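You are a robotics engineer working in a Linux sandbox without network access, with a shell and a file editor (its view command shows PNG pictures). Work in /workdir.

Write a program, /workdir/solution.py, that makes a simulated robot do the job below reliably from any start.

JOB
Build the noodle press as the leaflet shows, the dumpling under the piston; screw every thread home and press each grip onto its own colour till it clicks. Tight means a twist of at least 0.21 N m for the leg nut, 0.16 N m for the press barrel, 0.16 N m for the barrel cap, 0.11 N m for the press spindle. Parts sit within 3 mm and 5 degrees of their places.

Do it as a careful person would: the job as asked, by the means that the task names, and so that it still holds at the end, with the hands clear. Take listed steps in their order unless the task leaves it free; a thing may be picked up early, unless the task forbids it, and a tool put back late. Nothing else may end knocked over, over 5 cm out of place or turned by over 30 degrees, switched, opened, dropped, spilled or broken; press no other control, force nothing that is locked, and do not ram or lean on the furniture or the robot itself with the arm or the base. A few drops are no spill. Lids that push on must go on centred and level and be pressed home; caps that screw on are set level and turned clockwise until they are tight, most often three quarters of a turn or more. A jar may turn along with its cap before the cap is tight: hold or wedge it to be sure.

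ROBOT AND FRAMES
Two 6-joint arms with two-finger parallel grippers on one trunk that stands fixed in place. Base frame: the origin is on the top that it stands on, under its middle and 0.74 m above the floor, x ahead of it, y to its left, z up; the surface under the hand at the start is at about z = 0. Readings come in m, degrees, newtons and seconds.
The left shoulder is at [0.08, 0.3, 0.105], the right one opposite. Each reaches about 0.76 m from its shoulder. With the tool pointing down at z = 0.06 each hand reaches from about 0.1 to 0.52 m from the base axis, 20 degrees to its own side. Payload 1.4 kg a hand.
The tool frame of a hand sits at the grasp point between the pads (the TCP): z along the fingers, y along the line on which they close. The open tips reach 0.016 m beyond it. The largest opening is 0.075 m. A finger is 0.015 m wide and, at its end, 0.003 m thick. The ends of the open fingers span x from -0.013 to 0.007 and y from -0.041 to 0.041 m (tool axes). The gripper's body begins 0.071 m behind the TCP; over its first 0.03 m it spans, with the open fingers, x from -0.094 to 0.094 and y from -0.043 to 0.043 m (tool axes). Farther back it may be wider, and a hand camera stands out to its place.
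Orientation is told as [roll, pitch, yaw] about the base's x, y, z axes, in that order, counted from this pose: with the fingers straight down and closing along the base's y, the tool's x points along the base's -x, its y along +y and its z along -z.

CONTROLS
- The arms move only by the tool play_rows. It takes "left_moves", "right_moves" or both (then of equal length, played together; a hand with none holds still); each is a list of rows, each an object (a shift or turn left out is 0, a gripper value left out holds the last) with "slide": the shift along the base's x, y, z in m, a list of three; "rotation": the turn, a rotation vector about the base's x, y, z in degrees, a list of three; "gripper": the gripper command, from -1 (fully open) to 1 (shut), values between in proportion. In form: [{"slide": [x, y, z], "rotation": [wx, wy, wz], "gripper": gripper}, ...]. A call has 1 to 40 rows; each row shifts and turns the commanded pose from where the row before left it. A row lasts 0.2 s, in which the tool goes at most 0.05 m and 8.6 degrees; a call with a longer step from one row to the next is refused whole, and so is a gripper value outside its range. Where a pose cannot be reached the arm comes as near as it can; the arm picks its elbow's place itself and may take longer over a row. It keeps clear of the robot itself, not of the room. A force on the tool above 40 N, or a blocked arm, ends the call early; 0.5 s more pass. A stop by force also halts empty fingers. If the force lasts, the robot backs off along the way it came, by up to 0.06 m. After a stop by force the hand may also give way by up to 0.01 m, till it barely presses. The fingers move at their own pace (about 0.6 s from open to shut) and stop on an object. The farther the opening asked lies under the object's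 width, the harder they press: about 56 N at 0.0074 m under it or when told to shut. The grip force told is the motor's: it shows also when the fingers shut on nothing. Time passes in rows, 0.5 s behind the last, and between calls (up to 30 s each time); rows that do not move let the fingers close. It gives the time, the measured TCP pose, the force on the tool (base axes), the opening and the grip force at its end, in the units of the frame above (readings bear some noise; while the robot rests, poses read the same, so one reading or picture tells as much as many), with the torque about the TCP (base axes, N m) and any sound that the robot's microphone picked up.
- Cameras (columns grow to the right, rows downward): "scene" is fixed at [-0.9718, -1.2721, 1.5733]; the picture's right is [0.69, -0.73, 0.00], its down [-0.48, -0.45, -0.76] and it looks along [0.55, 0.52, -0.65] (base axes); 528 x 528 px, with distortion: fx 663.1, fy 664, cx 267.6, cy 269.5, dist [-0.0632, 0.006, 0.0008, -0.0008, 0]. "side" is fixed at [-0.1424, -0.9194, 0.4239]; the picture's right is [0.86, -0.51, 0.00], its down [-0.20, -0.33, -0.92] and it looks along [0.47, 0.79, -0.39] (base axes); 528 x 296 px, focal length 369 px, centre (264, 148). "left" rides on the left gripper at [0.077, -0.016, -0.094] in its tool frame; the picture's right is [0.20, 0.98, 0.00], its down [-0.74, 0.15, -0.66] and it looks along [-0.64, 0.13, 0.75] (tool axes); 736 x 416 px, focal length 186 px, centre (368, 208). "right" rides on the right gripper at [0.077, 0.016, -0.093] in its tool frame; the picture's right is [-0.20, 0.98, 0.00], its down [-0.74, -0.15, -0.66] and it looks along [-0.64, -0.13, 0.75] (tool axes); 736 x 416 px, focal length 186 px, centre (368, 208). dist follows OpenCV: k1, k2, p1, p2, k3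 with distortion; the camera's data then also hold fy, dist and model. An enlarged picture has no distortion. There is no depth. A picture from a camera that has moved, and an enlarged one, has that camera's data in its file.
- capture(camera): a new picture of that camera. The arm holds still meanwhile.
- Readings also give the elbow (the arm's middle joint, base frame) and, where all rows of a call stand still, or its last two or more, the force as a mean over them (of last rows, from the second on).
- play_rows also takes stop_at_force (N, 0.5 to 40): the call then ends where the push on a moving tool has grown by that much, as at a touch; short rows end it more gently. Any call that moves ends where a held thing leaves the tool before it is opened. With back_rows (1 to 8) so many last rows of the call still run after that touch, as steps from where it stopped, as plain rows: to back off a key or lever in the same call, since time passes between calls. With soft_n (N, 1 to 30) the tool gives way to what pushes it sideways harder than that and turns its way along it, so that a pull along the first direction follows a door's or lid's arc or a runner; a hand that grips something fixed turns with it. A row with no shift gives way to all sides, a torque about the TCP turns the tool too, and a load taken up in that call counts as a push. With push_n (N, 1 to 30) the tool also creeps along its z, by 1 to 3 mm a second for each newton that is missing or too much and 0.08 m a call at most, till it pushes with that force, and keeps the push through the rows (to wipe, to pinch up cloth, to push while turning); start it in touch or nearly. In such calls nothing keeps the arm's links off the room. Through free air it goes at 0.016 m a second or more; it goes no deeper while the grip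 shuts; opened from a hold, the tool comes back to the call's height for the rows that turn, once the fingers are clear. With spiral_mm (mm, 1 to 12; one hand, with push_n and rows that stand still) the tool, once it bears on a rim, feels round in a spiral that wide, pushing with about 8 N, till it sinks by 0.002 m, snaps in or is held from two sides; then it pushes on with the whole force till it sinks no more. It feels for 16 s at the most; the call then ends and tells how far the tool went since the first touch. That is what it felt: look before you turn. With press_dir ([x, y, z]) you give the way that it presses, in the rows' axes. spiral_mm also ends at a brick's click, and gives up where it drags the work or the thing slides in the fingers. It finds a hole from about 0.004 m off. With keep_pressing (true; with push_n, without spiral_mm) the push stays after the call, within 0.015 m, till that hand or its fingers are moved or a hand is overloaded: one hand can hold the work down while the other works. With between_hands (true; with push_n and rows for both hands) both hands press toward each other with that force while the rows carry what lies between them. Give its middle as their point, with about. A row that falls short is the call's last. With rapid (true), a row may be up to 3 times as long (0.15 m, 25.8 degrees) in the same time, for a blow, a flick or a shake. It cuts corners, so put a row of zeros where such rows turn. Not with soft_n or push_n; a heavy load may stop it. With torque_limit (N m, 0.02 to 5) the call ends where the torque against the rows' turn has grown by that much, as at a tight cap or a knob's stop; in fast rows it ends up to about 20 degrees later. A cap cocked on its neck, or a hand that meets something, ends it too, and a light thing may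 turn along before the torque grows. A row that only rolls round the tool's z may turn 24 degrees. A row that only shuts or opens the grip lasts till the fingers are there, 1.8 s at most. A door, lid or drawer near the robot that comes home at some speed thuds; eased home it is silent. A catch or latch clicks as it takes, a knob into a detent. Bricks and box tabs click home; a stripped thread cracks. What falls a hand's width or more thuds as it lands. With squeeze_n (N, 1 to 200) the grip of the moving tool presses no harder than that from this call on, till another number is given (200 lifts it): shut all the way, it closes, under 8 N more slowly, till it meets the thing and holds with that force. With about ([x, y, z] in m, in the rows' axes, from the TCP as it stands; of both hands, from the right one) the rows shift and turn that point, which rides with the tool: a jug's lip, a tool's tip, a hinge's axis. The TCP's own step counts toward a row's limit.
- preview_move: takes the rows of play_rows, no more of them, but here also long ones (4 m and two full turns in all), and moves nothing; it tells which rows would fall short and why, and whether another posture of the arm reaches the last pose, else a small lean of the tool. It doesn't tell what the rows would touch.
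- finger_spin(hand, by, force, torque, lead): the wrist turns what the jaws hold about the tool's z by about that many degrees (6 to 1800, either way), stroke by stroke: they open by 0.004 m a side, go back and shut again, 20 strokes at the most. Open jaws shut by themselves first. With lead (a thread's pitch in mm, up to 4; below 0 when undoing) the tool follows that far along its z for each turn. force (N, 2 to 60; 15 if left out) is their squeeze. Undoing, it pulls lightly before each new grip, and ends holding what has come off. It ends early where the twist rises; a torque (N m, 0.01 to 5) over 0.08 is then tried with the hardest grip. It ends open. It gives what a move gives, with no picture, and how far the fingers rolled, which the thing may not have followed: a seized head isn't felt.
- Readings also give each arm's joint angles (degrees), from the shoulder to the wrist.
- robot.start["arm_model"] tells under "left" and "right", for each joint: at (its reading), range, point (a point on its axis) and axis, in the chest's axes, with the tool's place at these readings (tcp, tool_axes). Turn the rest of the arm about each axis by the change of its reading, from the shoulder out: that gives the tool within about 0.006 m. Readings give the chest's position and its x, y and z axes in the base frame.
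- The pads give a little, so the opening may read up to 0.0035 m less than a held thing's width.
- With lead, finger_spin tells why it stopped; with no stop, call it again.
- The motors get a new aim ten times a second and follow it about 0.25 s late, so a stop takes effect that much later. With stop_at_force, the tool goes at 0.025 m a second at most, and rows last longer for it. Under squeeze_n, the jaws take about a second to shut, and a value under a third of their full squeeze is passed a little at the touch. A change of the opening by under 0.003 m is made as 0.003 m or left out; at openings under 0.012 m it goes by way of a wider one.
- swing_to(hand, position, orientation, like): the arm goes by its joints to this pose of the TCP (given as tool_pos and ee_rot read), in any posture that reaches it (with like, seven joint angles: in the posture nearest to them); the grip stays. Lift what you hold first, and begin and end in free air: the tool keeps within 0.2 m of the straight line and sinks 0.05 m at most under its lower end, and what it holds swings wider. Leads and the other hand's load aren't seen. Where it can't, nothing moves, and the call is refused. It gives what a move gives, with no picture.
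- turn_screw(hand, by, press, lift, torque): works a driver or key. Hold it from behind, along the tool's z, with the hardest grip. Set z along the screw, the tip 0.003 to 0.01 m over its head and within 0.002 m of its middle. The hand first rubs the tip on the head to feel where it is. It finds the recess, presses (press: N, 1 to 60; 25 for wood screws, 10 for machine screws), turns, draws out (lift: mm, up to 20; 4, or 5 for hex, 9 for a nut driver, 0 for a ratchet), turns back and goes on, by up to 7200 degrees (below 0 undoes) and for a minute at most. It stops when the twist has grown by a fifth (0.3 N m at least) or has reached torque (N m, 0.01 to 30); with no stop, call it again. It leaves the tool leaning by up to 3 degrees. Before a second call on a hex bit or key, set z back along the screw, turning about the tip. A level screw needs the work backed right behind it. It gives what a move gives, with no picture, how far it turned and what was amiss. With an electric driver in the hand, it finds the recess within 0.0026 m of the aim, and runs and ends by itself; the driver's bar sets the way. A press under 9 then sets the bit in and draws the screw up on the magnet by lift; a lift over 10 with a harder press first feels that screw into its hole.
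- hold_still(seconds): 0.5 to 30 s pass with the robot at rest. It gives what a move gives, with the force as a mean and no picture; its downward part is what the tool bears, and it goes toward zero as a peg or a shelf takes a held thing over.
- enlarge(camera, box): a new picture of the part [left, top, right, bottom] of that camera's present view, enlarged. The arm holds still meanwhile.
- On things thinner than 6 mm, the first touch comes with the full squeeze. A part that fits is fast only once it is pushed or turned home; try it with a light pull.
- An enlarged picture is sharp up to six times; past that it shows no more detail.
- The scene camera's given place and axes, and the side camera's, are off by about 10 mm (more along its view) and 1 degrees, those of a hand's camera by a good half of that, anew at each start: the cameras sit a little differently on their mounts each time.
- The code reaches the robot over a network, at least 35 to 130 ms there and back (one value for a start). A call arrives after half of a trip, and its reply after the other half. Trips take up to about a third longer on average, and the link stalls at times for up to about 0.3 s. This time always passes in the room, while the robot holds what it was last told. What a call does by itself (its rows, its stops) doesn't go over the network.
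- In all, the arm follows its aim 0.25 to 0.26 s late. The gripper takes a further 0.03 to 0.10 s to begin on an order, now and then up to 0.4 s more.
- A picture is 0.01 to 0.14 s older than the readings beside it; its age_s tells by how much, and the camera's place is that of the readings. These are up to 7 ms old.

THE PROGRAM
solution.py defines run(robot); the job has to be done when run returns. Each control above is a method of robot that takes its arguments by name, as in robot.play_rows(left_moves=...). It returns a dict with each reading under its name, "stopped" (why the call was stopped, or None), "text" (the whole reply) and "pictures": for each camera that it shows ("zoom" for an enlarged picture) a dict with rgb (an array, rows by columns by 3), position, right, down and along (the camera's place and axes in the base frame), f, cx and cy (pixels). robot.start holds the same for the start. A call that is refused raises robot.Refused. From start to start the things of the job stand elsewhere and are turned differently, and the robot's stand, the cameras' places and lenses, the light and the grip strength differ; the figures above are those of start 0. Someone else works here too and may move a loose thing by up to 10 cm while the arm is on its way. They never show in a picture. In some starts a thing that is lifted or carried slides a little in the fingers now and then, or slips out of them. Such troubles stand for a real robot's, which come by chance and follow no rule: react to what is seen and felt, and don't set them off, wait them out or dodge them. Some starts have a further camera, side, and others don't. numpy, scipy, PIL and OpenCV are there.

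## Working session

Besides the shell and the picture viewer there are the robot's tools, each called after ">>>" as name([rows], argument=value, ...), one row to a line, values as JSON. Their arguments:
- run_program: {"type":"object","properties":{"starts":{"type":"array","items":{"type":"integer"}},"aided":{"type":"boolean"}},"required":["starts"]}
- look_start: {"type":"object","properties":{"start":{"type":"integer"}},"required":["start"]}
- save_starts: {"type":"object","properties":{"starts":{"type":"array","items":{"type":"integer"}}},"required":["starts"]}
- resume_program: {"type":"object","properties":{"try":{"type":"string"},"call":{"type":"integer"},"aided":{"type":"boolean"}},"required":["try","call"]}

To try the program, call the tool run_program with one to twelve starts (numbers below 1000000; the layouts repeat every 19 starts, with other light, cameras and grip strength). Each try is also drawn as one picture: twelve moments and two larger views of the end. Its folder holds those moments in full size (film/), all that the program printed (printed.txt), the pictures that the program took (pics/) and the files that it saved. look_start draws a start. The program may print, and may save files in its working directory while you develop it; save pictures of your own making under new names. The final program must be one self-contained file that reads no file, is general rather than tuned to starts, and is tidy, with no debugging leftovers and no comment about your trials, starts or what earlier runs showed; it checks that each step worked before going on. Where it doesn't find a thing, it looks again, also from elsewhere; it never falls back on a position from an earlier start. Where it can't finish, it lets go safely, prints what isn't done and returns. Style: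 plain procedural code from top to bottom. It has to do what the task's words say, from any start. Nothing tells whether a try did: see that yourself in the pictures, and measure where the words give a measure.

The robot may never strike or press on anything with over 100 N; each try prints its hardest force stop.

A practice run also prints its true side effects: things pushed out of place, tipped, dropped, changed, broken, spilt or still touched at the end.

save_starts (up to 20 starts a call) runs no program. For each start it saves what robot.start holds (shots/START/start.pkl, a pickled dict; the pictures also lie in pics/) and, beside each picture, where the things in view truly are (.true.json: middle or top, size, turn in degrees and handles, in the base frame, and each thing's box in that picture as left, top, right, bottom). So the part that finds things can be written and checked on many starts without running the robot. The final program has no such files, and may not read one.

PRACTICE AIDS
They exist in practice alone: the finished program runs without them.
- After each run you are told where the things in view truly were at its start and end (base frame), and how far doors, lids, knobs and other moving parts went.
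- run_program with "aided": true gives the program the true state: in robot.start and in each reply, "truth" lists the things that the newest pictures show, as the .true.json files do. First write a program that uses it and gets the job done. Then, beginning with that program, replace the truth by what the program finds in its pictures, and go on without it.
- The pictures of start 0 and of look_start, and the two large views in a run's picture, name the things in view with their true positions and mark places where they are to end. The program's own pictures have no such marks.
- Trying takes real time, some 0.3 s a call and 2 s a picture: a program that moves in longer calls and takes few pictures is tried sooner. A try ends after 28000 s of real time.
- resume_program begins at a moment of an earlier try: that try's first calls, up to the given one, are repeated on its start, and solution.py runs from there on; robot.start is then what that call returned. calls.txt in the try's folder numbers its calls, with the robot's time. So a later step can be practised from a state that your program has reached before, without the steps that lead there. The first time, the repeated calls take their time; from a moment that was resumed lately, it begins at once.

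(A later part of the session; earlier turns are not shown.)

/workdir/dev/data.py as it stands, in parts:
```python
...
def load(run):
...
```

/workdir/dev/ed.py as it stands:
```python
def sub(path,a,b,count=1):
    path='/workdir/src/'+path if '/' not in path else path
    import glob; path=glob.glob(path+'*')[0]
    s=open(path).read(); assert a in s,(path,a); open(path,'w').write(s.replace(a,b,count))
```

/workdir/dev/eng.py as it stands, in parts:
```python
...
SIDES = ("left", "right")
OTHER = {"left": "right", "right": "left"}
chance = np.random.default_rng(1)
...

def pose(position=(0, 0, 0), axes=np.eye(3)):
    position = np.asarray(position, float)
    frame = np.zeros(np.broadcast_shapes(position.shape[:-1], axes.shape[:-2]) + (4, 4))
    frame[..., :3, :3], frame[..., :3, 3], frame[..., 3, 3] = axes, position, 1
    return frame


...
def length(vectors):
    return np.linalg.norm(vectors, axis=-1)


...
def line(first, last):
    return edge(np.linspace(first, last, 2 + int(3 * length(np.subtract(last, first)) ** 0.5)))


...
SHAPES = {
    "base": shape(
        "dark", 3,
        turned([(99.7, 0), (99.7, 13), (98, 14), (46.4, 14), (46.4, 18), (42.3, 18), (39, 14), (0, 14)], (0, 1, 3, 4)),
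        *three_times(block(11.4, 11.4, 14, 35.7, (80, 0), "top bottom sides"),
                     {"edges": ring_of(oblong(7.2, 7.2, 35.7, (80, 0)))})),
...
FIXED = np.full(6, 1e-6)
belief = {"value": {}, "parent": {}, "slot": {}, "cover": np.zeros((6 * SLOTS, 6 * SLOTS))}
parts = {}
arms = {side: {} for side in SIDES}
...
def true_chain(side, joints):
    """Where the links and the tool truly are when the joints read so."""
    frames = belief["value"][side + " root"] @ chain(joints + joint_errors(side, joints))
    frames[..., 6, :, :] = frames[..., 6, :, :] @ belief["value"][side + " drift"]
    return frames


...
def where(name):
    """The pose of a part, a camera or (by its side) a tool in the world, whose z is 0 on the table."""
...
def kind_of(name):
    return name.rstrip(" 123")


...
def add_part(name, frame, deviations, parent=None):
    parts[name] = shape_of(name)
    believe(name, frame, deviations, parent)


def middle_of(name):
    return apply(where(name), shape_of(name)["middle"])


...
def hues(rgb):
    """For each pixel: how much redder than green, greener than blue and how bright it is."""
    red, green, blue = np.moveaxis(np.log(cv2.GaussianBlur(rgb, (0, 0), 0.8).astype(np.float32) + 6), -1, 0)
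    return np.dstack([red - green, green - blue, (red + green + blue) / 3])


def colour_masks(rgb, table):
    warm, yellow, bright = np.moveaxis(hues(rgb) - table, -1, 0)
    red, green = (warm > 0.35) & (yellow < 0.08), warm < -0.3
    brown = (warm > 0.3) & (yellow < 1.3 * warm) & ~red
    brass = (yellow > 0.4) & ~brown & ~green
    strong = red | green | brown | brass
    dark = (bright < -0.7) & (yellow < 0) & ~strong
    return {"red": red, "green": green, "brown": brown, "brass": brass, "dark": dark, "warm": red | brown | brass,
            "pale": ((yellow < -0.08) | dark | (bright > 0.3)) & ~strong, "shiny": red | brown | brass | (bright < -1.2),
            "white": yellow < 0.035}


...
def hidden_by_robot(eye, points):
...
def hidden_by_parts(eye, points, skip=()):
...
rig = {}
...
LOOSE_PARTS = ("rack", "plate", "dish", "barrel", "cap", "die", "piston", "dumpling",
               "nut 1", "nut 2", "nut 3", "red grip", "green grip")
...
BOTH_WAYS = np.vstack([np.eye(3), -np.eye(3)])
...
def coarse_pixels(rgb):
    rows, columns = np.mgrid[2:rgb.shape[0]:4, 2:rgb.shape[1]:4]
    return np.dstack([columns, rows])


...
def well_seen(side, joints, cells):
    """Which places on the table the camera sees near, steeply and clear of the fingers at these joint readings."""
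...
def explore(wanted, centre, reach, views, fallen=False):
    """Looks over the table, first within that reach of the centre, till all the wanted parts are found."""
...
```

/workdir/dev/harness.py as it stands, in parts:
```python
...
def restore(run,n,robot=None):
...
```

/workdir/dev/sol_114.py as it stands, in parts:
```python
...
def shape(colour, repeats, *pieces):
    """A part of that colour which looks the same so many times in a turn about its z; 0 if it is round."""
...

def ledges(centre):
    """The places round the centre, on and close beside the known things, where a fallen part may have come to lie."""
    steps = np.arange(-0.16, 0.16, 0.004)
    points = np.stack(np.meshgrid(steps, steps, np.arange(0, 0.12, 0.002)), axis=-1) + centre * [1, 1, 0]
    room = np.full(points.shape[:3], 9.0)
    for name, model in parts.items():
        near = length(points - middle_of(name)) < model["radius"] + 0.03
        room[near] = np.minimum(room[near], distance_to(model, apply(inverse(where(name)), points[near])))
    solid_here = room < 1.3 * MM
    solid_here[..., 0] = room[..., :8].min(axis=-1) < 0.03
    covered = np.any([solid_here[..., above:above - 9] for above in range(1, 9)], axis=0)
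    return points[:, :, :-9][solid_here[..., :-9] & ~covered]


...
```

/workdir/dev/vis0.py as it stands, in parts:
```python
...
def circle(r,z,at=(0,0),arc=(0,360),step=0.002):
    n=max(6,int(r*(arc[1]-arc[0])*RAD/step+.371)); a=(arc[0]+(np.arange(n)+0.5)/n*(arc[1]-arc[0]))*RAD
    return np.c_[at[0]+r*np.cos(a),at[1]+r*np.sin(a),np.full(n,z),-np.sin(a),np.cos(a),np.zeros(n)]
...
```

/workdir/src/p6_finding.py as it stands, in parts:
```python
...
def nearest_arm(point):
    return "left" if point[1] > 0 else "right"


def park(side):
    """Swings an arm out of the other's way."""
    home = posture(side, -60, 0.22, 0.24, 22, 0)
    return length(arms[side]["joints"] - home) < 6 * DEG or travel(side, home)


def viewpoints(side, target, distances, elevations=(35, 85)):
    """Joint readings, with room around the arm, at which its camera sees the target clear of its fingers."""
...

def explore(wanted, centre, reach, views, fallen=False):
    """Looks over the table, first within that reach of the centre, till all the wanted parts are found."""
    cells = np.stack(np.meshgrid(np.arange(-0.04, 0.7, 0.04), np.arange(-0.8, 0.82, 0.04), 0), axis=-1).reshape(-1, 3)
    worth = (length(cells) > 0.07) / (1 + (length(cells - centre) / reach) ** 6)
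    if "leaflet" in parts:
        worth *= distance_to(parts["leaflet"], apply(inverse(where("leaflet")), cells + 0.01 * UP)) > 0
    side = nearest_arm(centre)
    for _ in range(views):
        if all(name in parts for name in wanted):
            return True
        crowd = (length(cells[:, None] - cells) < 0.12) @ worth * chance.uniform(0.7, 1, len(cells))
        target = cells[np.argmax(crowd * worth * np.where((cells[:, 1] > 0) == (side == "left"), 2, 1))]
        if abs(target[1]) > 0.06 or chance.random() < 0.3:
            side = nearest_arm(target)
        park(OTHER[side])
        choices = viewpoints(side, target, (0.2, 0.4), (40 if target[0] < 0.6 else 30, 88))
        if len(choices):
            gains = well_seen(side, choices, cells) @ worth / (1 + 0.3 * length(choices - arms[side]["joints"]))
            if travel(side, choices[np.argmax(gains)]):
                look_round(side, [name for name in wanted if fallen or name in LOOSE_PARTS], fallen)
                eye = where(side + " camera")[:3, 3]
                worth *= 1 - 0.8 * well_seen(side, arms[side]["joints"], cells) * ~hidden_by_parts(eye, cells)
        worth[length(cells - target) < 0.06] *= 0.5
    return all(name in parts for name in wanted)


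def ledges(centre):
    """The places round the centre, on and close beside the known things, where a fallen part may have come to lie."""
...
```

View /workdir/pics/a.png

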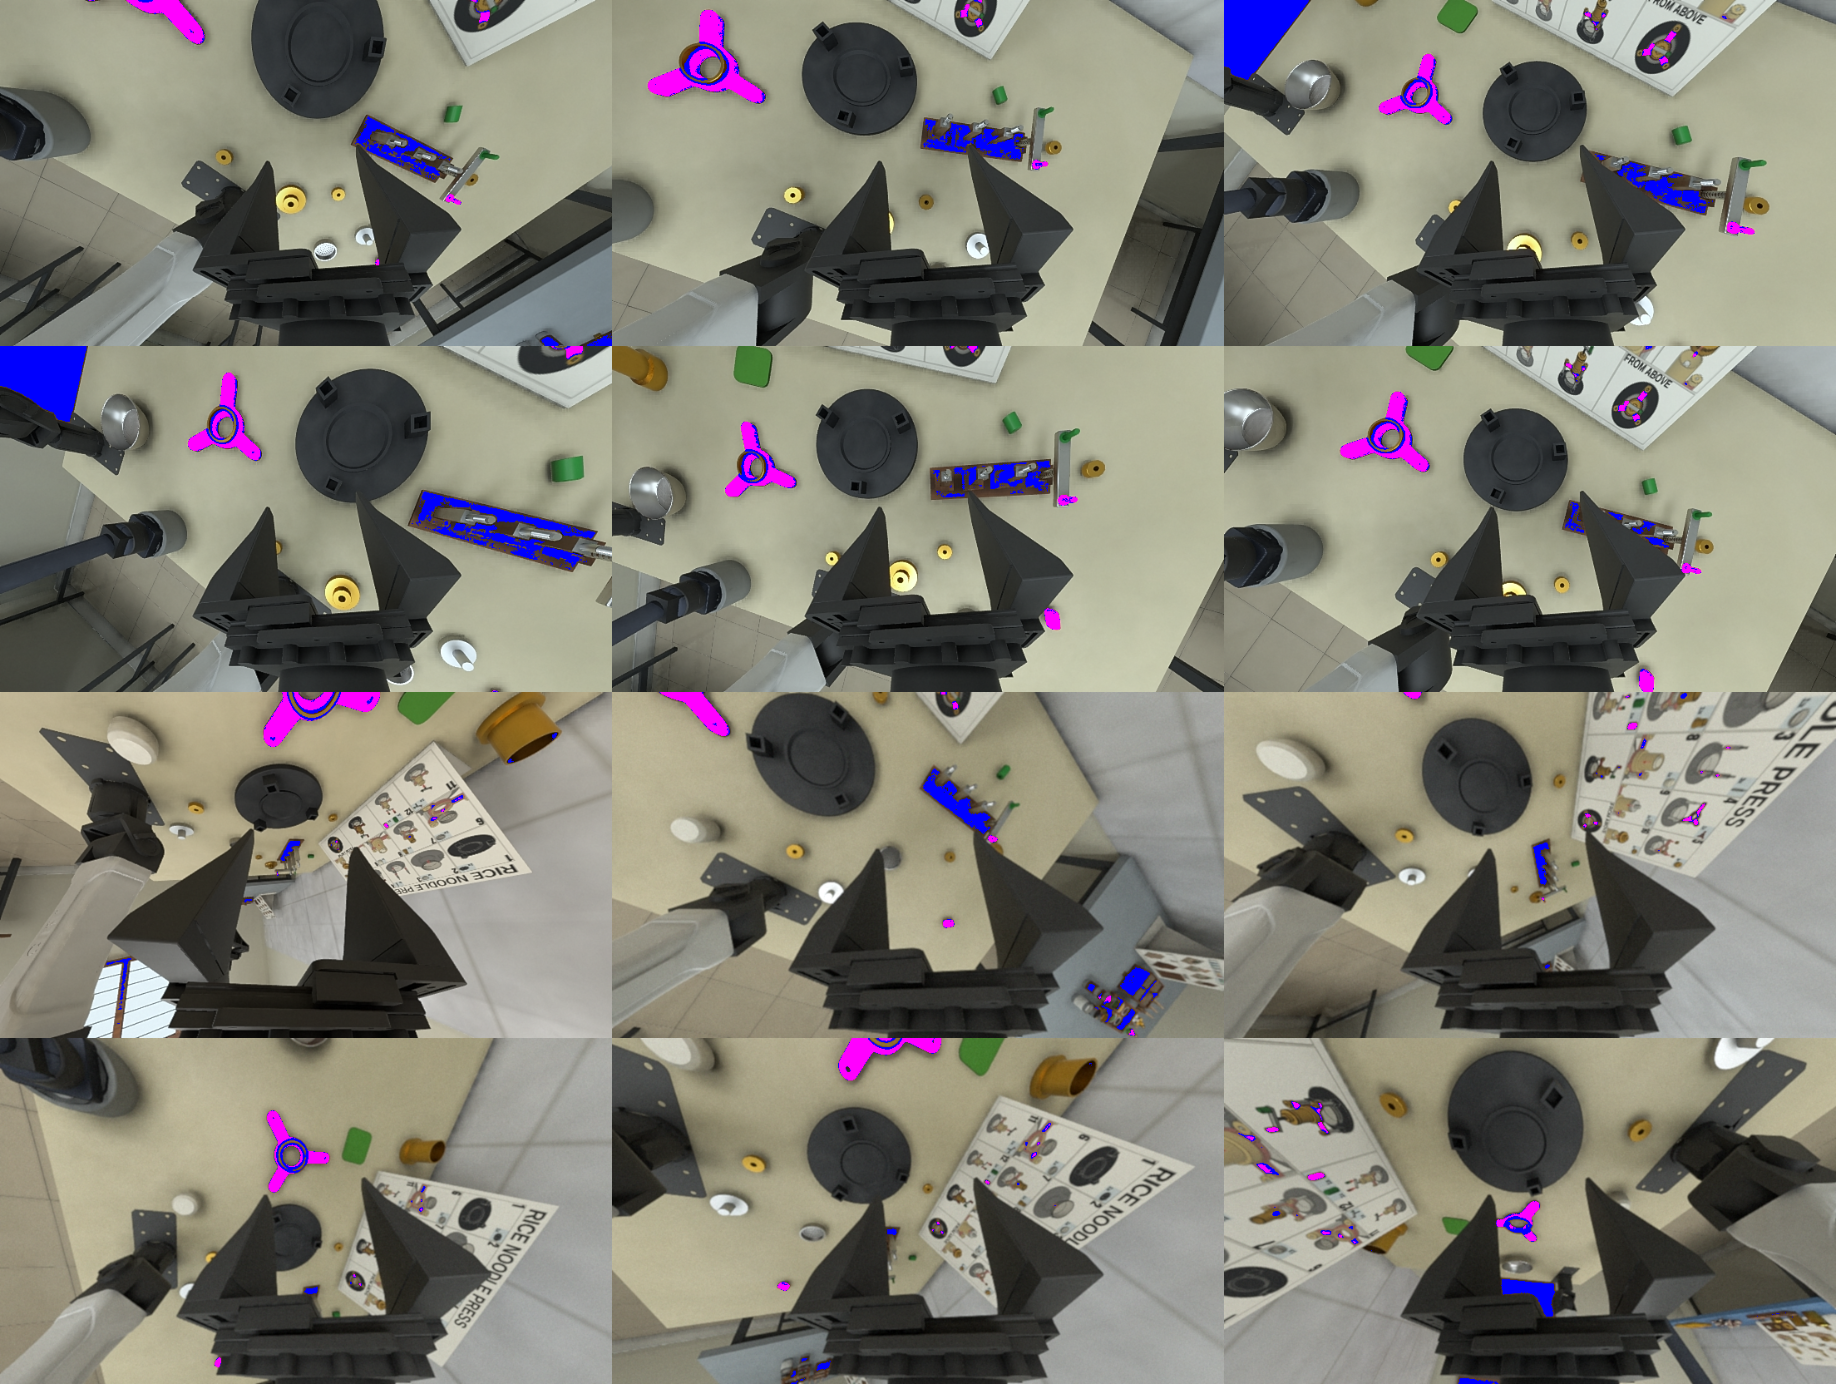

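```bash
cd /workdir && sed -n 124,136p src/p2*.py; sed -n '/^def colour_distances/,/^def shifts_of/p' src/p4*.py; cat dev/build.py; cat dev/full.py; sed -n 80,140p dev/traced.py
```

```text
        "pale", 1, rounded_block(52, 7.9, 52.1, 60.9, 2), turned([(0, 0), (4.8, 0), (5.8, 1.5), (5.8, 52)], (1,), (2,)),
        *[turned([(7.4, 61.3), (3.87, 61.3), (3.87, 78.1), (3, 79), (0, 79)], (0, 3), (1,), (x, 0)) for x in PIN_X.values()]),
    "red grip": grip_shape("red"),
    "green grip": grip_shape("green"),
    "rack": shape(
        "brown", 2, block(30, 105, 0, 6, shown="top"), *[block(15.5, 15.5, 6, 28, (0, y), "top") for y in RACK_SLOTS]),
    "leaflet": shape(
        "pale", 1, solid([(x, y, z) for y in (-213, 213) for x, z in ((0, 0), (157, 266), (190, 0))]),
        {"edges": ring_of([(0, -213, 3), (0, 213, 3), (157, 213, 266), (157, -213, 266)])}),
    "pole": shape("dark", 0, turned([(47, 0), (47, 90), (22, 110), (22, 380), (80, 420), (80, 600)])),
    "mount": shape("dark", 2, block(39, 103, 0, 10)),
}
PAD = np.array([0, 0, 9 * MM])
def colour_distances(picture, name):
    """How far each pixel lies off the part's colour; pale steel mirrors the room, so any colour may be its own."""
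    colour = shape_of(name)["colour"]
    if colour == "pale" and name != "dumpling":
        return np.zeros(picture["size"][::-1], np.float32)
    mask = picture["masks"][{"green": "green", "dark": "pale", "brass": "shiny", "pale": "white"}.get(colour, "warm")]
    return np.clip(cv2.distanceTransform((~mask).astype(np.uint8), cv2.DIST_L2, 3) - 2, 0, 99)


def edge_distances(picture, pixels, normals, off_colour):
    ways = np.round(np.arctan2(normals[:, 1], normals[:, 0]) * EDGE_WAYS / np.pi).astype(int) % EDGE_WAYS
    spots = spots_of(picture, pixels)
    return np.where(inside(picture, pixels, 0), picture["distances"][(ways, *spots)] + off_colour[spots], 99)


def nearest_edges(picture, pixels, normals, width):
    """The offset along each normal to the likeliest edge, and that edge's strength."""
    offsets = np.arange(-int(2.5 * width) - 3, int(2.5 * width) + 4)
    profiles = 0
    for aside in (-1.2, 0, 1.2):
        spots = (pixels + aside * normals[:, ::-1] * [1, -1])[:, None] + offsets[:, None] * normals[:, None]
        profiles = profiles + cv2.remap(picture["image"], spots.astype(np.float32), None, cv2.INTER_LINEAR,
                                        borderMode=cv2.BORDER_REPLICATE) / 3
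    slopes = np.sqrt((((profiles[:, 2:] - profiles[:, :-2]) / 2) ** 2).mean(axis=2))
    before, peak, after = slopes[:, :-2], slopes[:, 1:-1], slopes[:, 2:]
    real = (peak >= before) & (peak > after) & (peak > 0.7 * picture["faint"])
    scores = real * np.minimum(peak, 0.08) ** 0.7 * np.exp(-0.5 * (offsets[2:-2] / width) ** 2)
    best = np.arange(len(pixels)), scores.argmax(axis=1)
    shift = 0.5 * (before - after)[best] / np.minimum((before - 2 * peak + after)[best], -1e-9)
    return offsets[2:-2][best[1]] + np.clip(shift, -0.5, 0.5), (peak * real)[best]


def search_edges(picture, frame, samples, root, off_colour):
    """The pose, as a multiple of its spread, that lays most samples on edges."""
    samples = samples[::1 + len(samples) // 160]
    _, normals, spacing, scale, moves = project_edges(picture, frame, samples)
    weights = np.minimum(spacing, 6) / np.minimum(spacing, 6).sum()
    finest = max(1.0, 0.15 * MM * scale.mean())
    best, width = np.zeros(6), 1.5 * np.eye(6)
    for _ in range(12):
        reach = np.sqrt(weights @ length(moves @ root @ width) ** 2)
        if reach < finest:
            break
        tries = best + np.vstack([np.zeros(6), chance.normal(size=(500, 6))]) @ width.T
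        pixels = pixels_of(picture, apply(frame @ nudge(tries @ root.T), samples[:, :3]))
        near = max(finest, reach / 6)
        scores = 1 / (1 + (edge_distances(picture, pixels, normals, off_colour) / near) ** 2) @ weights
        scores -= 0.5 * (off_colour[spots_of(picture, pixels)] > near) @ weights + 0.004 * length(tries) ** 2
        elite = tries[np.argsort(-scores)[:20]]
        best = elite[0]
        width = np.linalg.cholesky(0.7 * np.cov(elite.T) + 0.08 * width @ width.T)
    return best


def fit(name, picture):
    """Fits a part's edges to the picture within its present doubt; None where too little of it shows."""
    camera = picture["side"] + " camera"
    samples, numbers = visible_edges(name, picture)
    if len(samples) < 20:
        return None
    frame, rows = inverse(where(camera)) @ where(name), relative_sensitivity(name, camera)
    if np.minimum(project_edges(picture, frame, samples)[2], 6).sum() < 50:
        return None
    blur, grain = np.array((0.4, 0.45) if name == "dumpling" else (0.05, 0.17)) * MM
    blur += 0.1 * length(frame[:3, 3]) / picture["f"]
    floor = np.repeat([blur, blur / parts[name]["radius"]], 3)
    depth = np.r_[inverse(frame)[:3, 3] - parts[name]["middle"], 0, 0, 0] * 0.25 * MM / parts[name]["girth"]
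    root = np.linalg.cholesky(rows @ belief["cover"] @ rows.T + np.diag(floor**2) + np.outer(depth, depth))
    off_colour = colour_distances(picture, name)
    found = np.r_[search_edges(picture, frame, samples, root, off_colour), np.zeros(numbers.max() + 1)]
    for width in (3.0, 2.2, 1.7, 1.3, 1.3):
        pixels, normals, spacing, scale, moves = project_edges(picture, frame @ nudge(root @ found[:6]), samples)
        near = max(1.0, grain * scale.mean())
        offsets, strengths = nearest_edges(picture, pixels, normals, width * near)
        strengths *= off_colour[spots_of(picture, pixels + offsets[:, None] * normals)] < near
        biases = np.eye(numbers.max() + 1)[numbers] * (0.15 * MM * scale + 0.1)[:, None]
        misses = offsets - biases @ found[6:]
        shown = np.minimum(spacing, 6) * inside(picture, pixels)
        weights = shown / 6 * np.minimum(strengths / 0.05, 1) / (1 + (misses / (0.5 * width * near)) ** 2) ** 2
        design = np.c_[moves @ root, biases]
        weighted = design.T * weights / (0.6 * near) ** 2
        cover = np.linalg.inv(weighted @ design + np.eye(len(found)))
        found = cover @ weighted @ (misses + design @ found)
    match = shown @ ((strengths > picture["faint"]) & (np.abs(offsets) < 1.2 * near)) / (shown.sum() + 1e-9)
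    match **= 1.5 if name == "dumpling" else 1
    return {"match": match, "surprise": length(found[:6]), "extent": shown.sum(), "change": root @ found[:6],
            "update": (rows, root, found[:6], cover[:6, :6])}


def best_fit(name, picture, tries=3):
    return max(filter(None, (fit(name, picture) for _ in range(tries))), key=lambda result: result["match"], default=None)


def fit_loosely(name, picture, deviations, turns=(np.eye(4),) * 3):
    """A fit that allows for the part, or the whole press, having shifted; "start" tells the belief that it needs."""
    value, cover, results = belief["value"][name], belief["cover"], []
    for turned_so in turns:
        belief["value"][name], belief["cover"] = turned_so @ value, cover.copy()
        loosen(name, deviations)
        if name in rig["done"] and parts[name]["radius"] > 0.03:
            loosen("base", spread(2.5, 0, 0, 1))
        result = fit(name, picture)
        results += [result | {"start": (belief["value"][name], belief["cover"])}] if result else []
    belief["value"][name], belief["cover"] = value, cover
    return max(results, key=lambda result: result["match"], default=None)


def shifts_of(name):
import glob, sys
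src=''.join(open(f).read() for f in sorted(glob.glob('/workdir/src/p*.py')))
open('/workdir/dev/eng.py','w').write(src)
if 'final' in sys.argv: open('/workdir/solution.py','w').write(src)
print(src.count('\n'),'lines')
import sys; sys.path.insert(0,'/workdir/dev')
from traced import *
import contextlib
def run(robot):
    eng.ATTEMPTS=6
    with open('trace.txt','w',buffering=1) as f, contextlib.redirect_stdout(f):
        guard(whole)(robot)
    L=open('trace.txt').read().split('\n')
    keep=[l[:130] for l in L if l and not l.startswith((' ','==','[')) or 'FAILED' in l or 'SLID' in l]
    print('\n'.join(keep[-25:]))
                if travel(side,joints_for(side,pose([*rng.normal(size=2)*sigma,rise+rng.uniform(.0,.03)])@tool_for(name,goals[way]))): break
            print(now(),'DROP',name,'at',where(name)[:3,3].round(3),'base',where('base')[:2,3].round(3))
            lose(name); set_gap(side,arms[side]['gap']+.01); raise Trouble('dropped')
        return _hover(side,name,goals,rise,sweep)
    eng.hover=hover

def yaws(): return [t['yaw'] for w in ('press spindle','barrel cap','press barrel','press base') for t in H['truth'] if t['name']==w]
wrap('tighten',lambda side,name,*a: print('  ',now(),'tighten',name,yaws()),lambda r,x,side,name,*a: print('  ',now(),'tightened',r,'twist %.2f'%twist_on(side,name),F(side),yaws()))
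wrap('come_to_pinch',None,lambda r,x,name: print('  ',now(),'pinch',name,r[0],yaws(),near_truth(name)))
wrap('wind',None,lambda r,x,side,name,angle,*a,**o: print('  ',now(),'nip %.1f twist %.2f'%(r[0]/DEG,twist_on(side,name)),F(side),yaws()) if name=='spindle' and abs(angle)<4*DEG else 0)

def _print(*a,**k):
    e=sys.exc_info()[1]
    if e is not None and not isinstance(e,Trouble): traceback.print_exc(file=sys.stdout)
    builtins.print(*a,**k)
eng.print=_print

def stress2(names,seed=0,low=.15,high=.9):
    rng=np.random.default_rng(seed); left=H['left']=set(names); _hover=eng.hover
    def hover(side,name,goals,rise,sweep=0.):
        if name in left and rise!=.02:
            left.discard(name); way=reachable_goals(side,name,goals,rise,sweep)[0]
            corners=next(ways_to(side,joints_for(side,raised(rise)@tool_for(name,goals[way]))))
            path=np.vstack([joint_line(a,b)[1:] for a,b in zip(corners,corners[1:])]); u=rng.uniform(low,high)
            path=path[:max(3,int(u*len(path)))]; rows=rows_through(tell_motors(side,path),.75)
            gap=arms[side]['gap']; rows[-1].update(grip_row(gap+.012)); rows+=[{'slide':[0,0,0]}]*2
            frame=where(name); attach(name,None); lr=rig['last rest'].get(name)
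            for k in range(0,len(rows),40): eng.order('play_rows',**{side+'_moves':rows[k:k+40]})
            believe(name,where(side)@inverse(true_chain(side,corners[0])[6])@frame,FIXED); start_afresh(side)
            print(now(),'DROP',name,'u %.2f at'%u,where(name)[:3,3].round(3),'base',where('base')[:2,3].round(3))
            lose(name); rig['last rest'][name]=lr; set_gap(side,0); raise Trouble('dropped')
        return _hover(side,name,goals,rise,sweep)
    eng.hover=hover
def skip_screwing(*kinds):
    f=eng.screw_home
    eng.screw_home=lambda side,name,holder,seat: eng.withdraw(side) if kind_of(name) in kinds else f(side,name,holder,seat)
wrap('plan_rescue',None,lambda r,x,name: print(now(),'RESCUE',name,r['side'],'%.1f'%r['cost']) or r.update(placing=0))
def go_on():
    f=eng.persist
    eng.persist=lambda w,name,holder,h: f(w,name,holder,h) or kind_of(name) in ('nut','die','dumpling','piston','dish')
def traced_run(robot):
    import contextlib
    with open('trace.txt','w',buffering=1) as f, contextlib.redirect_stdout(f):
        guard(whole)(robot)
    L=open('trace.txt').read().split('\n')
    keep=[l[:130] for l in L if l and not l.startswith((' ','==','[')) and 'dropped' not in l or 'FAILED' in l]
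    print('\n'.join(keep[-25:]))
def _hf(side):
    z=[where(side)[2,3]]; f=eng.slide_to
    def s(*a,**k):
        r=f(*a,**k); z.append(where(side)[2,3]); return r
    eng.slide_to=s
    try: r=_holds(side)
    finally: eng.slide_to=f
    print('  ',now(),'pull',r,(np.diff(z)/MM).round(1),F(side),truth_of('press base')); return r
_holds=eng.holds_fast if hasattr(eng,'holds_fast') else None; eng.holds_fast=_hf
```

```bash
cd /workdir && cat > /tmp/m2.py <<'E'
from dbg import *
import json,glob
T=[]
for d in sorted(glob.glob('/workdir/runs/1[01][7824]_start2*')):
    d+='/pics/'
    fs=sorted(glob.glob(d+'*_right.png'),key=lambda f:int(f.split('/')[-1].split('_')[0]))
    fs=[f for f in fs if 0<int(f.split('/')[-1].split('_')[0])<130]
    if not fs: continue
    f=fs[0]; j=json.load(open(f[:-3]+'json')); rgb=cv2.imread(f)[:,:,::-1].copy()
    px=coarse_pixels(rgb).reshape(-1,2)
    def gr(j,px):
        R=np.array([j['right'],j['down'],j['along']]); p=np.array(j['position'])
        rays=np.c_[(px-[368,208])/186,np.ones(len(px))]@R; return p+rays*p[2]/np.maximum(-rays[:,2:],.05)
    g=gr(j,px); c=hues(rgb)[px[:,1],px[:,0]][(g[:,0]>.1)&(g[:,0]<.45)&(abs(g[:,1])<.45)]
    tab=np.median(c[c[:,2]>np.percentile(c[:,2],90)-.6],axis=0)
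    C=[]; px=np.stack(np.meshgrid(np.arange(0,736,2),np.arange(0,416,2)),-1).reshape(-1,2)
    for f in fs[:14]:
        j=json.load(open(f[:-3]+'json')); rgb=cv2.imread(f)[:,:,::-1].copy(); g=gr(j,px)
        C.append((hues(rgb)-tab)[px[:,1],px[:,0]][(g[:,0]>.1)&(g[:,0]<.52)&(abs(g[:,1])<.65)])
    C=np.vstack(C)
    Hh=np.histogram2d(C[:,1],C[:,0],bins=(100,100),range=((-.5,1.7),(-.8,1.4)))[0]
    im=cv2.applyColorMap(np.clip(np.log1p(Hh)*36,0,255).astype(np.uint8),cv2.COLORMAP_JET); im=cv2.resize(im,(220,220),interpolation=cv2.INTER_NEAREST)
    P=lambda w,y:(int((w+.8)*100),int((y+.5)*100))
    for a,b in (((.3,-.5),(.3,.39)),((.3,.39),(1.3,1.69)),((-.3,.4),(.3,.4)),((-.3,-.5),(-.3,1.7)),((.35,.08),(1.4,.08)),((.35,.08),(.35,-.5))): cv2.line(im,P(*a),P(*b),(255,255,255))
    cv2.putText(im,d.split('start')[1][:3],(3,214),0,.5,(255,255,255)); T.append(im)
T+=[T[0]*0]*(-len(T)%8)
cv2.imwrite('/workdir/pics/a.png',np.vstack([np.hstack(T[i:i+8]) for i in range(0,len(T),8)]))
E
time PYTHONPATH=dev:$PYTHONPATH python /tmp/m2.py
```

```text
real	0m11.601s
user	0m10.561s
sys	0m1.139s
```

View /workdir/pics/a.png

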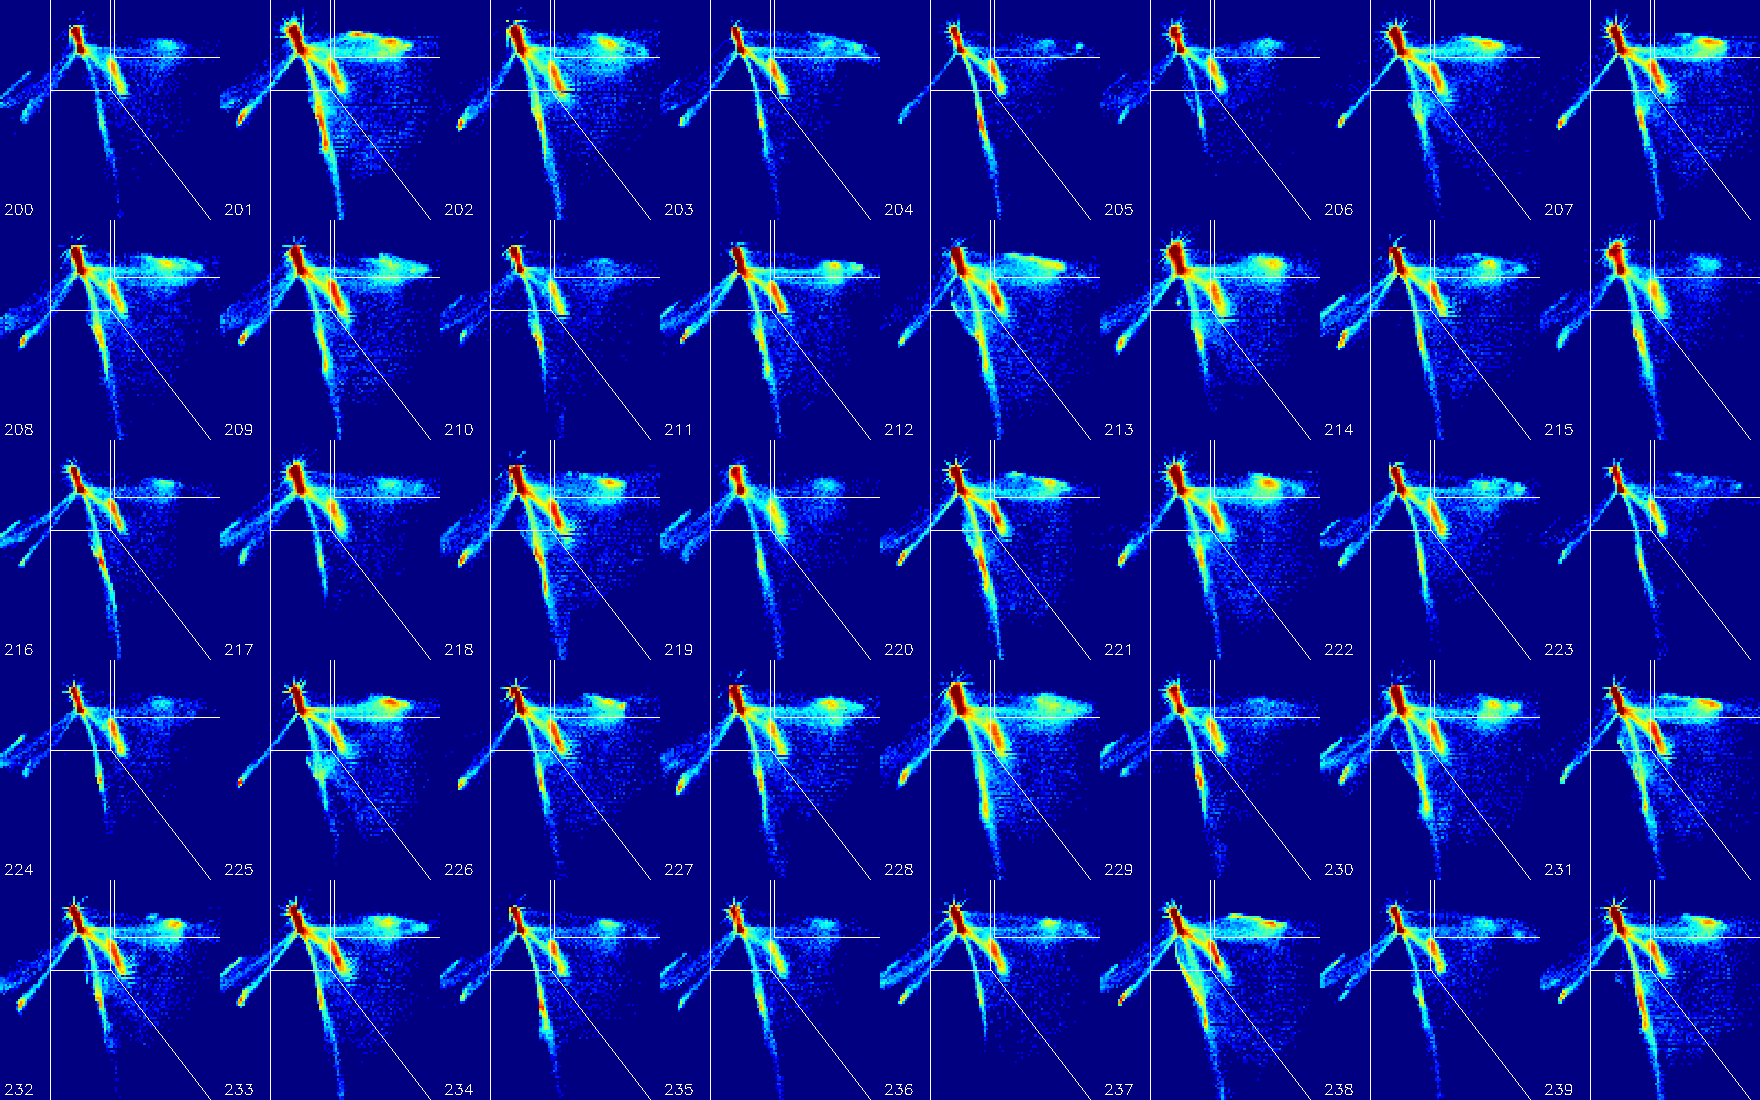

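```bash
cd /workdir && grep -l "stock" runs/*/trace.txt runs/*/printed.txt 2>/dev/null | xargs grep -H "== .*stock" | awk -F'[][/:]' '{print $2,$5}' | awk '{split($1,a,"start"); L[a[2]%19]=$0} END{for(k in L) print k,L[k]}' | sort -n > /tmp/stocks.txt; cat /tmp/stocks.txt | tr '\n' ';'
cat > dev/exploretest.py <<'E'
from harness import *
import sys
rows=[l.split() for l in open('/tmp/stocks.txt')]
def trial(run,n):
    restore(run+'/../'+run,int(n)) if 0 else restore(run,int(n))
    rig['floor']=.1
    true={k:(belief['value'][k],belief['parent'][k],middle_of(k)) for k in LOOSE_PARTS if k in parts}
    for k in list(true)+['spindle','leg 1','leg 2','leg 3']: parts.pop(k,None)
    cnt={k:0 for k in true}; V=[]; first={}
    def travel(side,j): arms[side]['joints']=j; return True
    def look_round(side,wanted,fallen=False):
        V.append(side[0])
        for k,(v,p,m) in true.items():
            r=SHAPES[kind_of(k)]['radius']*.6
            pts=m*[1,1,0]+r*BOTH_WAYS[[0,1,3,4]]
            if k not in parts and well_seen(side,arms[side]['joints'],pts).min()>.1:
                cnt[k]+=1; first.setdefault(k,len(V))
                if cnt[k]>1: add_part(k,v,FIXED,p)
    eng.travel=travel; eng.look_round=look_round
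    ok=eng.explore(list(true),middle_of('base')+[.05,0,0],REACH,40)
    return len(V),max(first.values()) if len(first)==len(true) else 99,''.join(V)
REACH=float(sys.argv[1])
for k,run,n in rows[int(sys.argv[2])::2]:
    try: print(k,trial(run,n),flush=True)
    except Exception as e: print(k,'err',repr(e))
E
export PYTHONPATH=dev:$PYTHONPATH OMP_NUM_THREADS=1; time (python dev/exploretest.py .45 0 > /tmp/e0 & python dev/exploretest.py .45 1 > /tmp/e1; wait); sort -n /tmp/e0 /tmp/e1
```

```text
0 105_start114 120;1 106_start134 91;2 111_start211 132;3 111_start212 108;4 111_start213 123;5 105_start119 99;6 105_start120 124;7 105_start121 118;8 106_start141 137;9 106_start142 206;10 105_start124 92;11 106_start144 121;12 106_start145 113;13 111_start203 79;14 106_start147 105;15 103_start15 94;16 098_start16 96;17 105_start131 135;18 103_start18 112;0 (32, 99, 'rrrrrrrrllllllrrrrrrrrrrrrrrllll')
1 (34, 12, 'lllllllllllllrrrrlllllllllllllllll')
2 (24, 24, 'rrrrrlllrrrrrlllrrrrrlll')
3 (28, 21, 'rrrrrrrrrlllrrrrrrrrllrrrrrr')
4 (29, 99, 'rrrrrrrrrrrlllrrrrrrrrrrlllll')
5 (31, 23, 'rrrrrrrrrrrrrrrlllllrrrrrrrrrrl')
6 (27, 99, 'lllllllrrrlllllllrrllllllrr')
7 (30, 12, 'lllllllllllllllllllrllllllllll')
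8 (26, 99, 'rrrrrrllllllrrrlllllllllrr')
9 (31, 11, 'rrrrrrrrrrrrrrrrrrllllrrrrrrlll')
10 (19, 11, 'lllllllllllllllllll')
11 (32, 24, 'rrrrrrrrrrllrrrrrrrrrlllllrrrrrr')
12 (29, 9, 'rrrrrrrllllllrrrrrrrrrllllrrr')
13 (30, 15, 'lllllllllllllllllllllrrrllllll')
14 (18, 12, 'llllllllllllllllll')
15 (32, 99, 'lllllllllllllrrlllllllllllrrllll')
16 (28, 99, 'rrrrrrrrlllrrrrrlrrrrrrrrlll')
17 (30, 30, 'rrrrrrrrrrrrrrrrrrrrllllrrrrrr')
18 (28, 15, 'rrrrrrlllrrrrrlllrrrrrrrrrrl')
real	0m26.749s
user	0m48.858s
sys	0m4.047s
```

```bash
cd /workdir && export PYTHONPATH=dev:$PYTHONPATH OMP_NUM_THREADS=1; python - <<'E'
from ed import sub
sub('p4','brown = (warm > 0.3) & (yellow < 1.3 * warm) & ~red','brown = (warm > 0.23) & (yellow < 1.3 * warm) & ~red')
sub('p6','''def explore(wanted''','''def lookouts(side, cells, worth):
    """Joint readings at which the arm sees much of what is worth a look, each with its gain and how well it shows each place."""
    choices = viewpoints(side, chance.choice(cells, 5000, p=worth / worth.sum()), (0.2, 0.4), (35, 88))
    ease, views = 1 / (1 + 0.3 * length(choices - arms[side]["joints"])), well_seen(side, choices, cells)
    for index in np.argsort(-ease * (views @ worth))[:8]:
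        eye = (true_chain(side, choices[index])[6] @ belief["value"][side + " camera"])[:3, 3]
        shown = views[index] * ~hidden_by_parts(eye, cells)
        yield ease[index] * (shown @ worth), side, choices[index], shown


def explore(wanted''')
s=open('src/p6_finding.py').read()
a=s.index('    side = nearest_arm(centre)\n    for _ in range(views):'); b=s.index('    return all(name in parts for name in wanted)\n\n\ndef ledges')
sub('p6',s[a:b],'''    for _ in range(views):
        if all(name in parts for name in wanted):
            return True
        offers = sorted((offer for side in SIDES for offer in lookouts(side, cells, worth)), key=lambda offer: -offer[0])
        for _, side, joints, shown in offers[:3]:
            park(OTHER[side])
            if travel(side, joints):
                look_round(side, [name for name in wanted if fallen or name in LOOSE_PARTS], fallen)
                worth *= 1 - shown * np.where(hidden_by_robot(where(side + " camera")[:3, 3], cells), 0.4, 0.8)
                break
            worth *= 1 - 0.1 * shown
''')
E
python dev/build.py; time (python dev/exploretest.py .45 0 > /tmp/e0 & python dev/exploretest.py .45 1 > /tmp/e1; wait); sort -n /tmp/e0 /tmp/e1; (python dev/exploretest.py .55 0 > /tmp/e0 & python dev/exploretest.py .55 1 > /tmp/e1; wait); sort -n /tmp/e0 /tmp/e1; grep -n "explore(" src/*.py
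```

```text
2928 lines
0 (20, 9, 'llrllrlrrllllrllllrl')
1 (12, 6, 'llllrrrrrrrl')
2 (38, 22, 'lllrrlllrrlrllrrrllrlrlrllrrlrlrlrrlrl')
3 (17, 10, 'rrrrrllrrlrrlrrll')
4 (35, 10, 'lrllllrlllllrlrrrrrrrrrrrrlrlrrrrlr')
5 (40, 3, 'rrrrrrllrlllrrllllrrrlllrlrlrlrlrrrrrlrr')
6 (36, 19, 'rlllllllrllrrlrrllrrlrllrrrrrrlrrlll')
7 (40, 13, 'lllllrrlrlllrlrllrrlllllrllllrrllrrlrlll')
8 (40, 19, 'lllllrlrlrrlrlrlrrlllrllrrrlrrrllrllrrrr')
9 (37, 12, 'lrrrrrllllllrrlrrrrllllrlrlrrrrrrrrrl')
10 (40, 99, 'lllrlrlrlrllllrrlrrlrllrrrrlrllrlllrllrl')
11 (28, 14, 'rrrrrlllrrlrlrllrlrllrrrrrlr')
12 (40, 99, 'rrlrlrllrlrlrlrrlrlrlllrrrrlllrrlrllrrll')
13 (21, 15, 'llrlrllrlllllrllllllr')
14 (40, 99, 'lrlllllrllrlrlrrrlllrlrrllrrlrllrrlllrrl')
15 (40, 32, 'llllllllrllllrlrrlllllrlrrrlllrlrlrrllll')
16 (40, 12, 'rrrrrrlllllrllrrrrllrlrrrlrlrrrrlllrrrlr')
17 (40, 14, 'rrrrrrrlrllrrllllllrrrrlrrrlrlrlllrrllrr')
18 (31, 8, 'rrrrrrlrrllllrlrrlrrrrlrrrllrrl')
0 (18, 6, 'rrrrlllrrllrrlrlrl')
1 (15, 6, 'lllrrllrrllrrlr')
2 (40, 15, 'rrlllrlrlrllrlrlrllrllrrlllrllrrlrllrlrl')
3 (27, 8, 'rrrrlrrlllrrllllrrlrrrlrrrl')
4 (29, 17, 'lllrlllrlrrrlrrlrrlrrlllrrrrr')
5 (40, 99, 'lrrrrllllrrlrrrrlrrllrlrrrlrrllrrlrlllll')
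6 (23, 9, 'rlrrrrllllllrrlrrlrlrll')
7 (23, 12, 'llllrrllllrlrllrllllrll')
8 (20, 14, 'lllllrrrrrlrrrrrlrll')
9 (40, 7, 'rllrrrrllrlllrlllrlllrrlrrrrrrlrrllrlrrl')
10 (40, 99, 'lllllllrlllrrrrrrllrlrlrrrrllrllrllrlrll')
11 (40, 15, 'rrlrrrrrlrlrrlrrrllllrlllrlrlllllrrlrrll')
12 (40, 99, 'lrrllrrrlrrrrrlllrrllllrrllllrrrllrlrlrr')
13 (40, 24, 'lrrrlrrrlrlrrrlrlrlllrlrlrrrrlrlrlllrrlr')
14 (29, 10, 'lrllrllrlrrrrlrllrrlrrlrlrlrl')
15 (17, 8, 'llllllrrrllrrlrll')
16 (40, 27, 'rrrlrrrrlrlllrlrrllrrrrlrlrrlrrrrlrrllrl')
17 (39, 37, 'lrlrrrllrrlllrrrlrrrrllrlrlrrllrllrlrll')
18 (25, 19, 'rrrrrlrlllrllllrrlrlrlrrl')
src/p6_finding.py:375:def explore(wanted, centre, reach, views, fallen=False):
src/p6_finding.py:517:    explore(LOOSE_PARTS, middle_of("base") + [0.05, 0, 0], 0.45, 30)
src/pa_job.py:238:    if not explore([name], last * [1, 1, 0], reach, views, fallen=True) and not comb(name, last * [1, 1, 0], 3):
real	1m31.790s
user	2m33.696s
sys	0m4.860s
```

```bash
cd /workdir && export PYTHONPATH=dev:$PYTHONPATH OMP_NUM_THREADS=1; cat > dev/exploretest2.py <<'E'
from harness import *
import sys, re
rows=[l.split() for l in open('/tmp/stocks.txt')]
old=open('dev/sol_114.py').read(); old=old[old.index('def explore('):old.index('def ledges(')].replace('def explore','def explore_old'); exec(old,eng.__dict__)
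G=np.stack(np.meshgrid(np.arange(-0.04, 0.7, 0.01), np.arange(-0.8, 0.82, 0.01), 0), axis=-1)[:,:,0]
def trial(run,n,f):
    restore(run,int(n)); rig['floor']=.1
    true={k:middle_of(k) for k in LOOSE_PARTS if k in parts}
    for k in list(true)+['spindle','leg 1','leg 2','leg 3']: parts.pop(k,None)
    C=np.zeros(G.shape[:2])
    def travel(side,j): arms[side]['joints']=j; return True
    def look_round(side,wanted,fallen=False):
        g=G.reshape(-1,3); eye=where(side+' camera')[:3,3]
        C[:]+=((well_seen(side,arms[side]['joints'],g)>.1)&~hidden_by_robot(eye,g)&~hidden_by_parts(eye,g)).reshape(C.shape)
    eng.travel=travel; eng.look_round=look_round
    f(list(true),middle_of('base')+[.05,0,0],.5,25)
    im=cv2.resize(cv2.applyColorMap(np.clip(np.sqrt(C)*70,0,255).astype(np.uint8),cv2.COLORMAP_JET),None,fx=3,fy=3,interpolation=0)
    for k,m in true.items(): cv2.circle(im,(int((m[0]+.04)*300),int((m[1]+.8)*300)),4,(255,255,255),-1)
    return im
T=[np.vstack([trial(run,n,f) for f in (eng.explore_old,eng.explore)]) for k,run,n in rows if int(k) in (2,5,8,10,11,12,14,16)]
cv2.imwrite('pics/a.png',np.hstack(T))
E
time python dev/exploretest2.py
```

```text
real	0m57.249s
user	0m56.125s
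sys	0m1.108s
```

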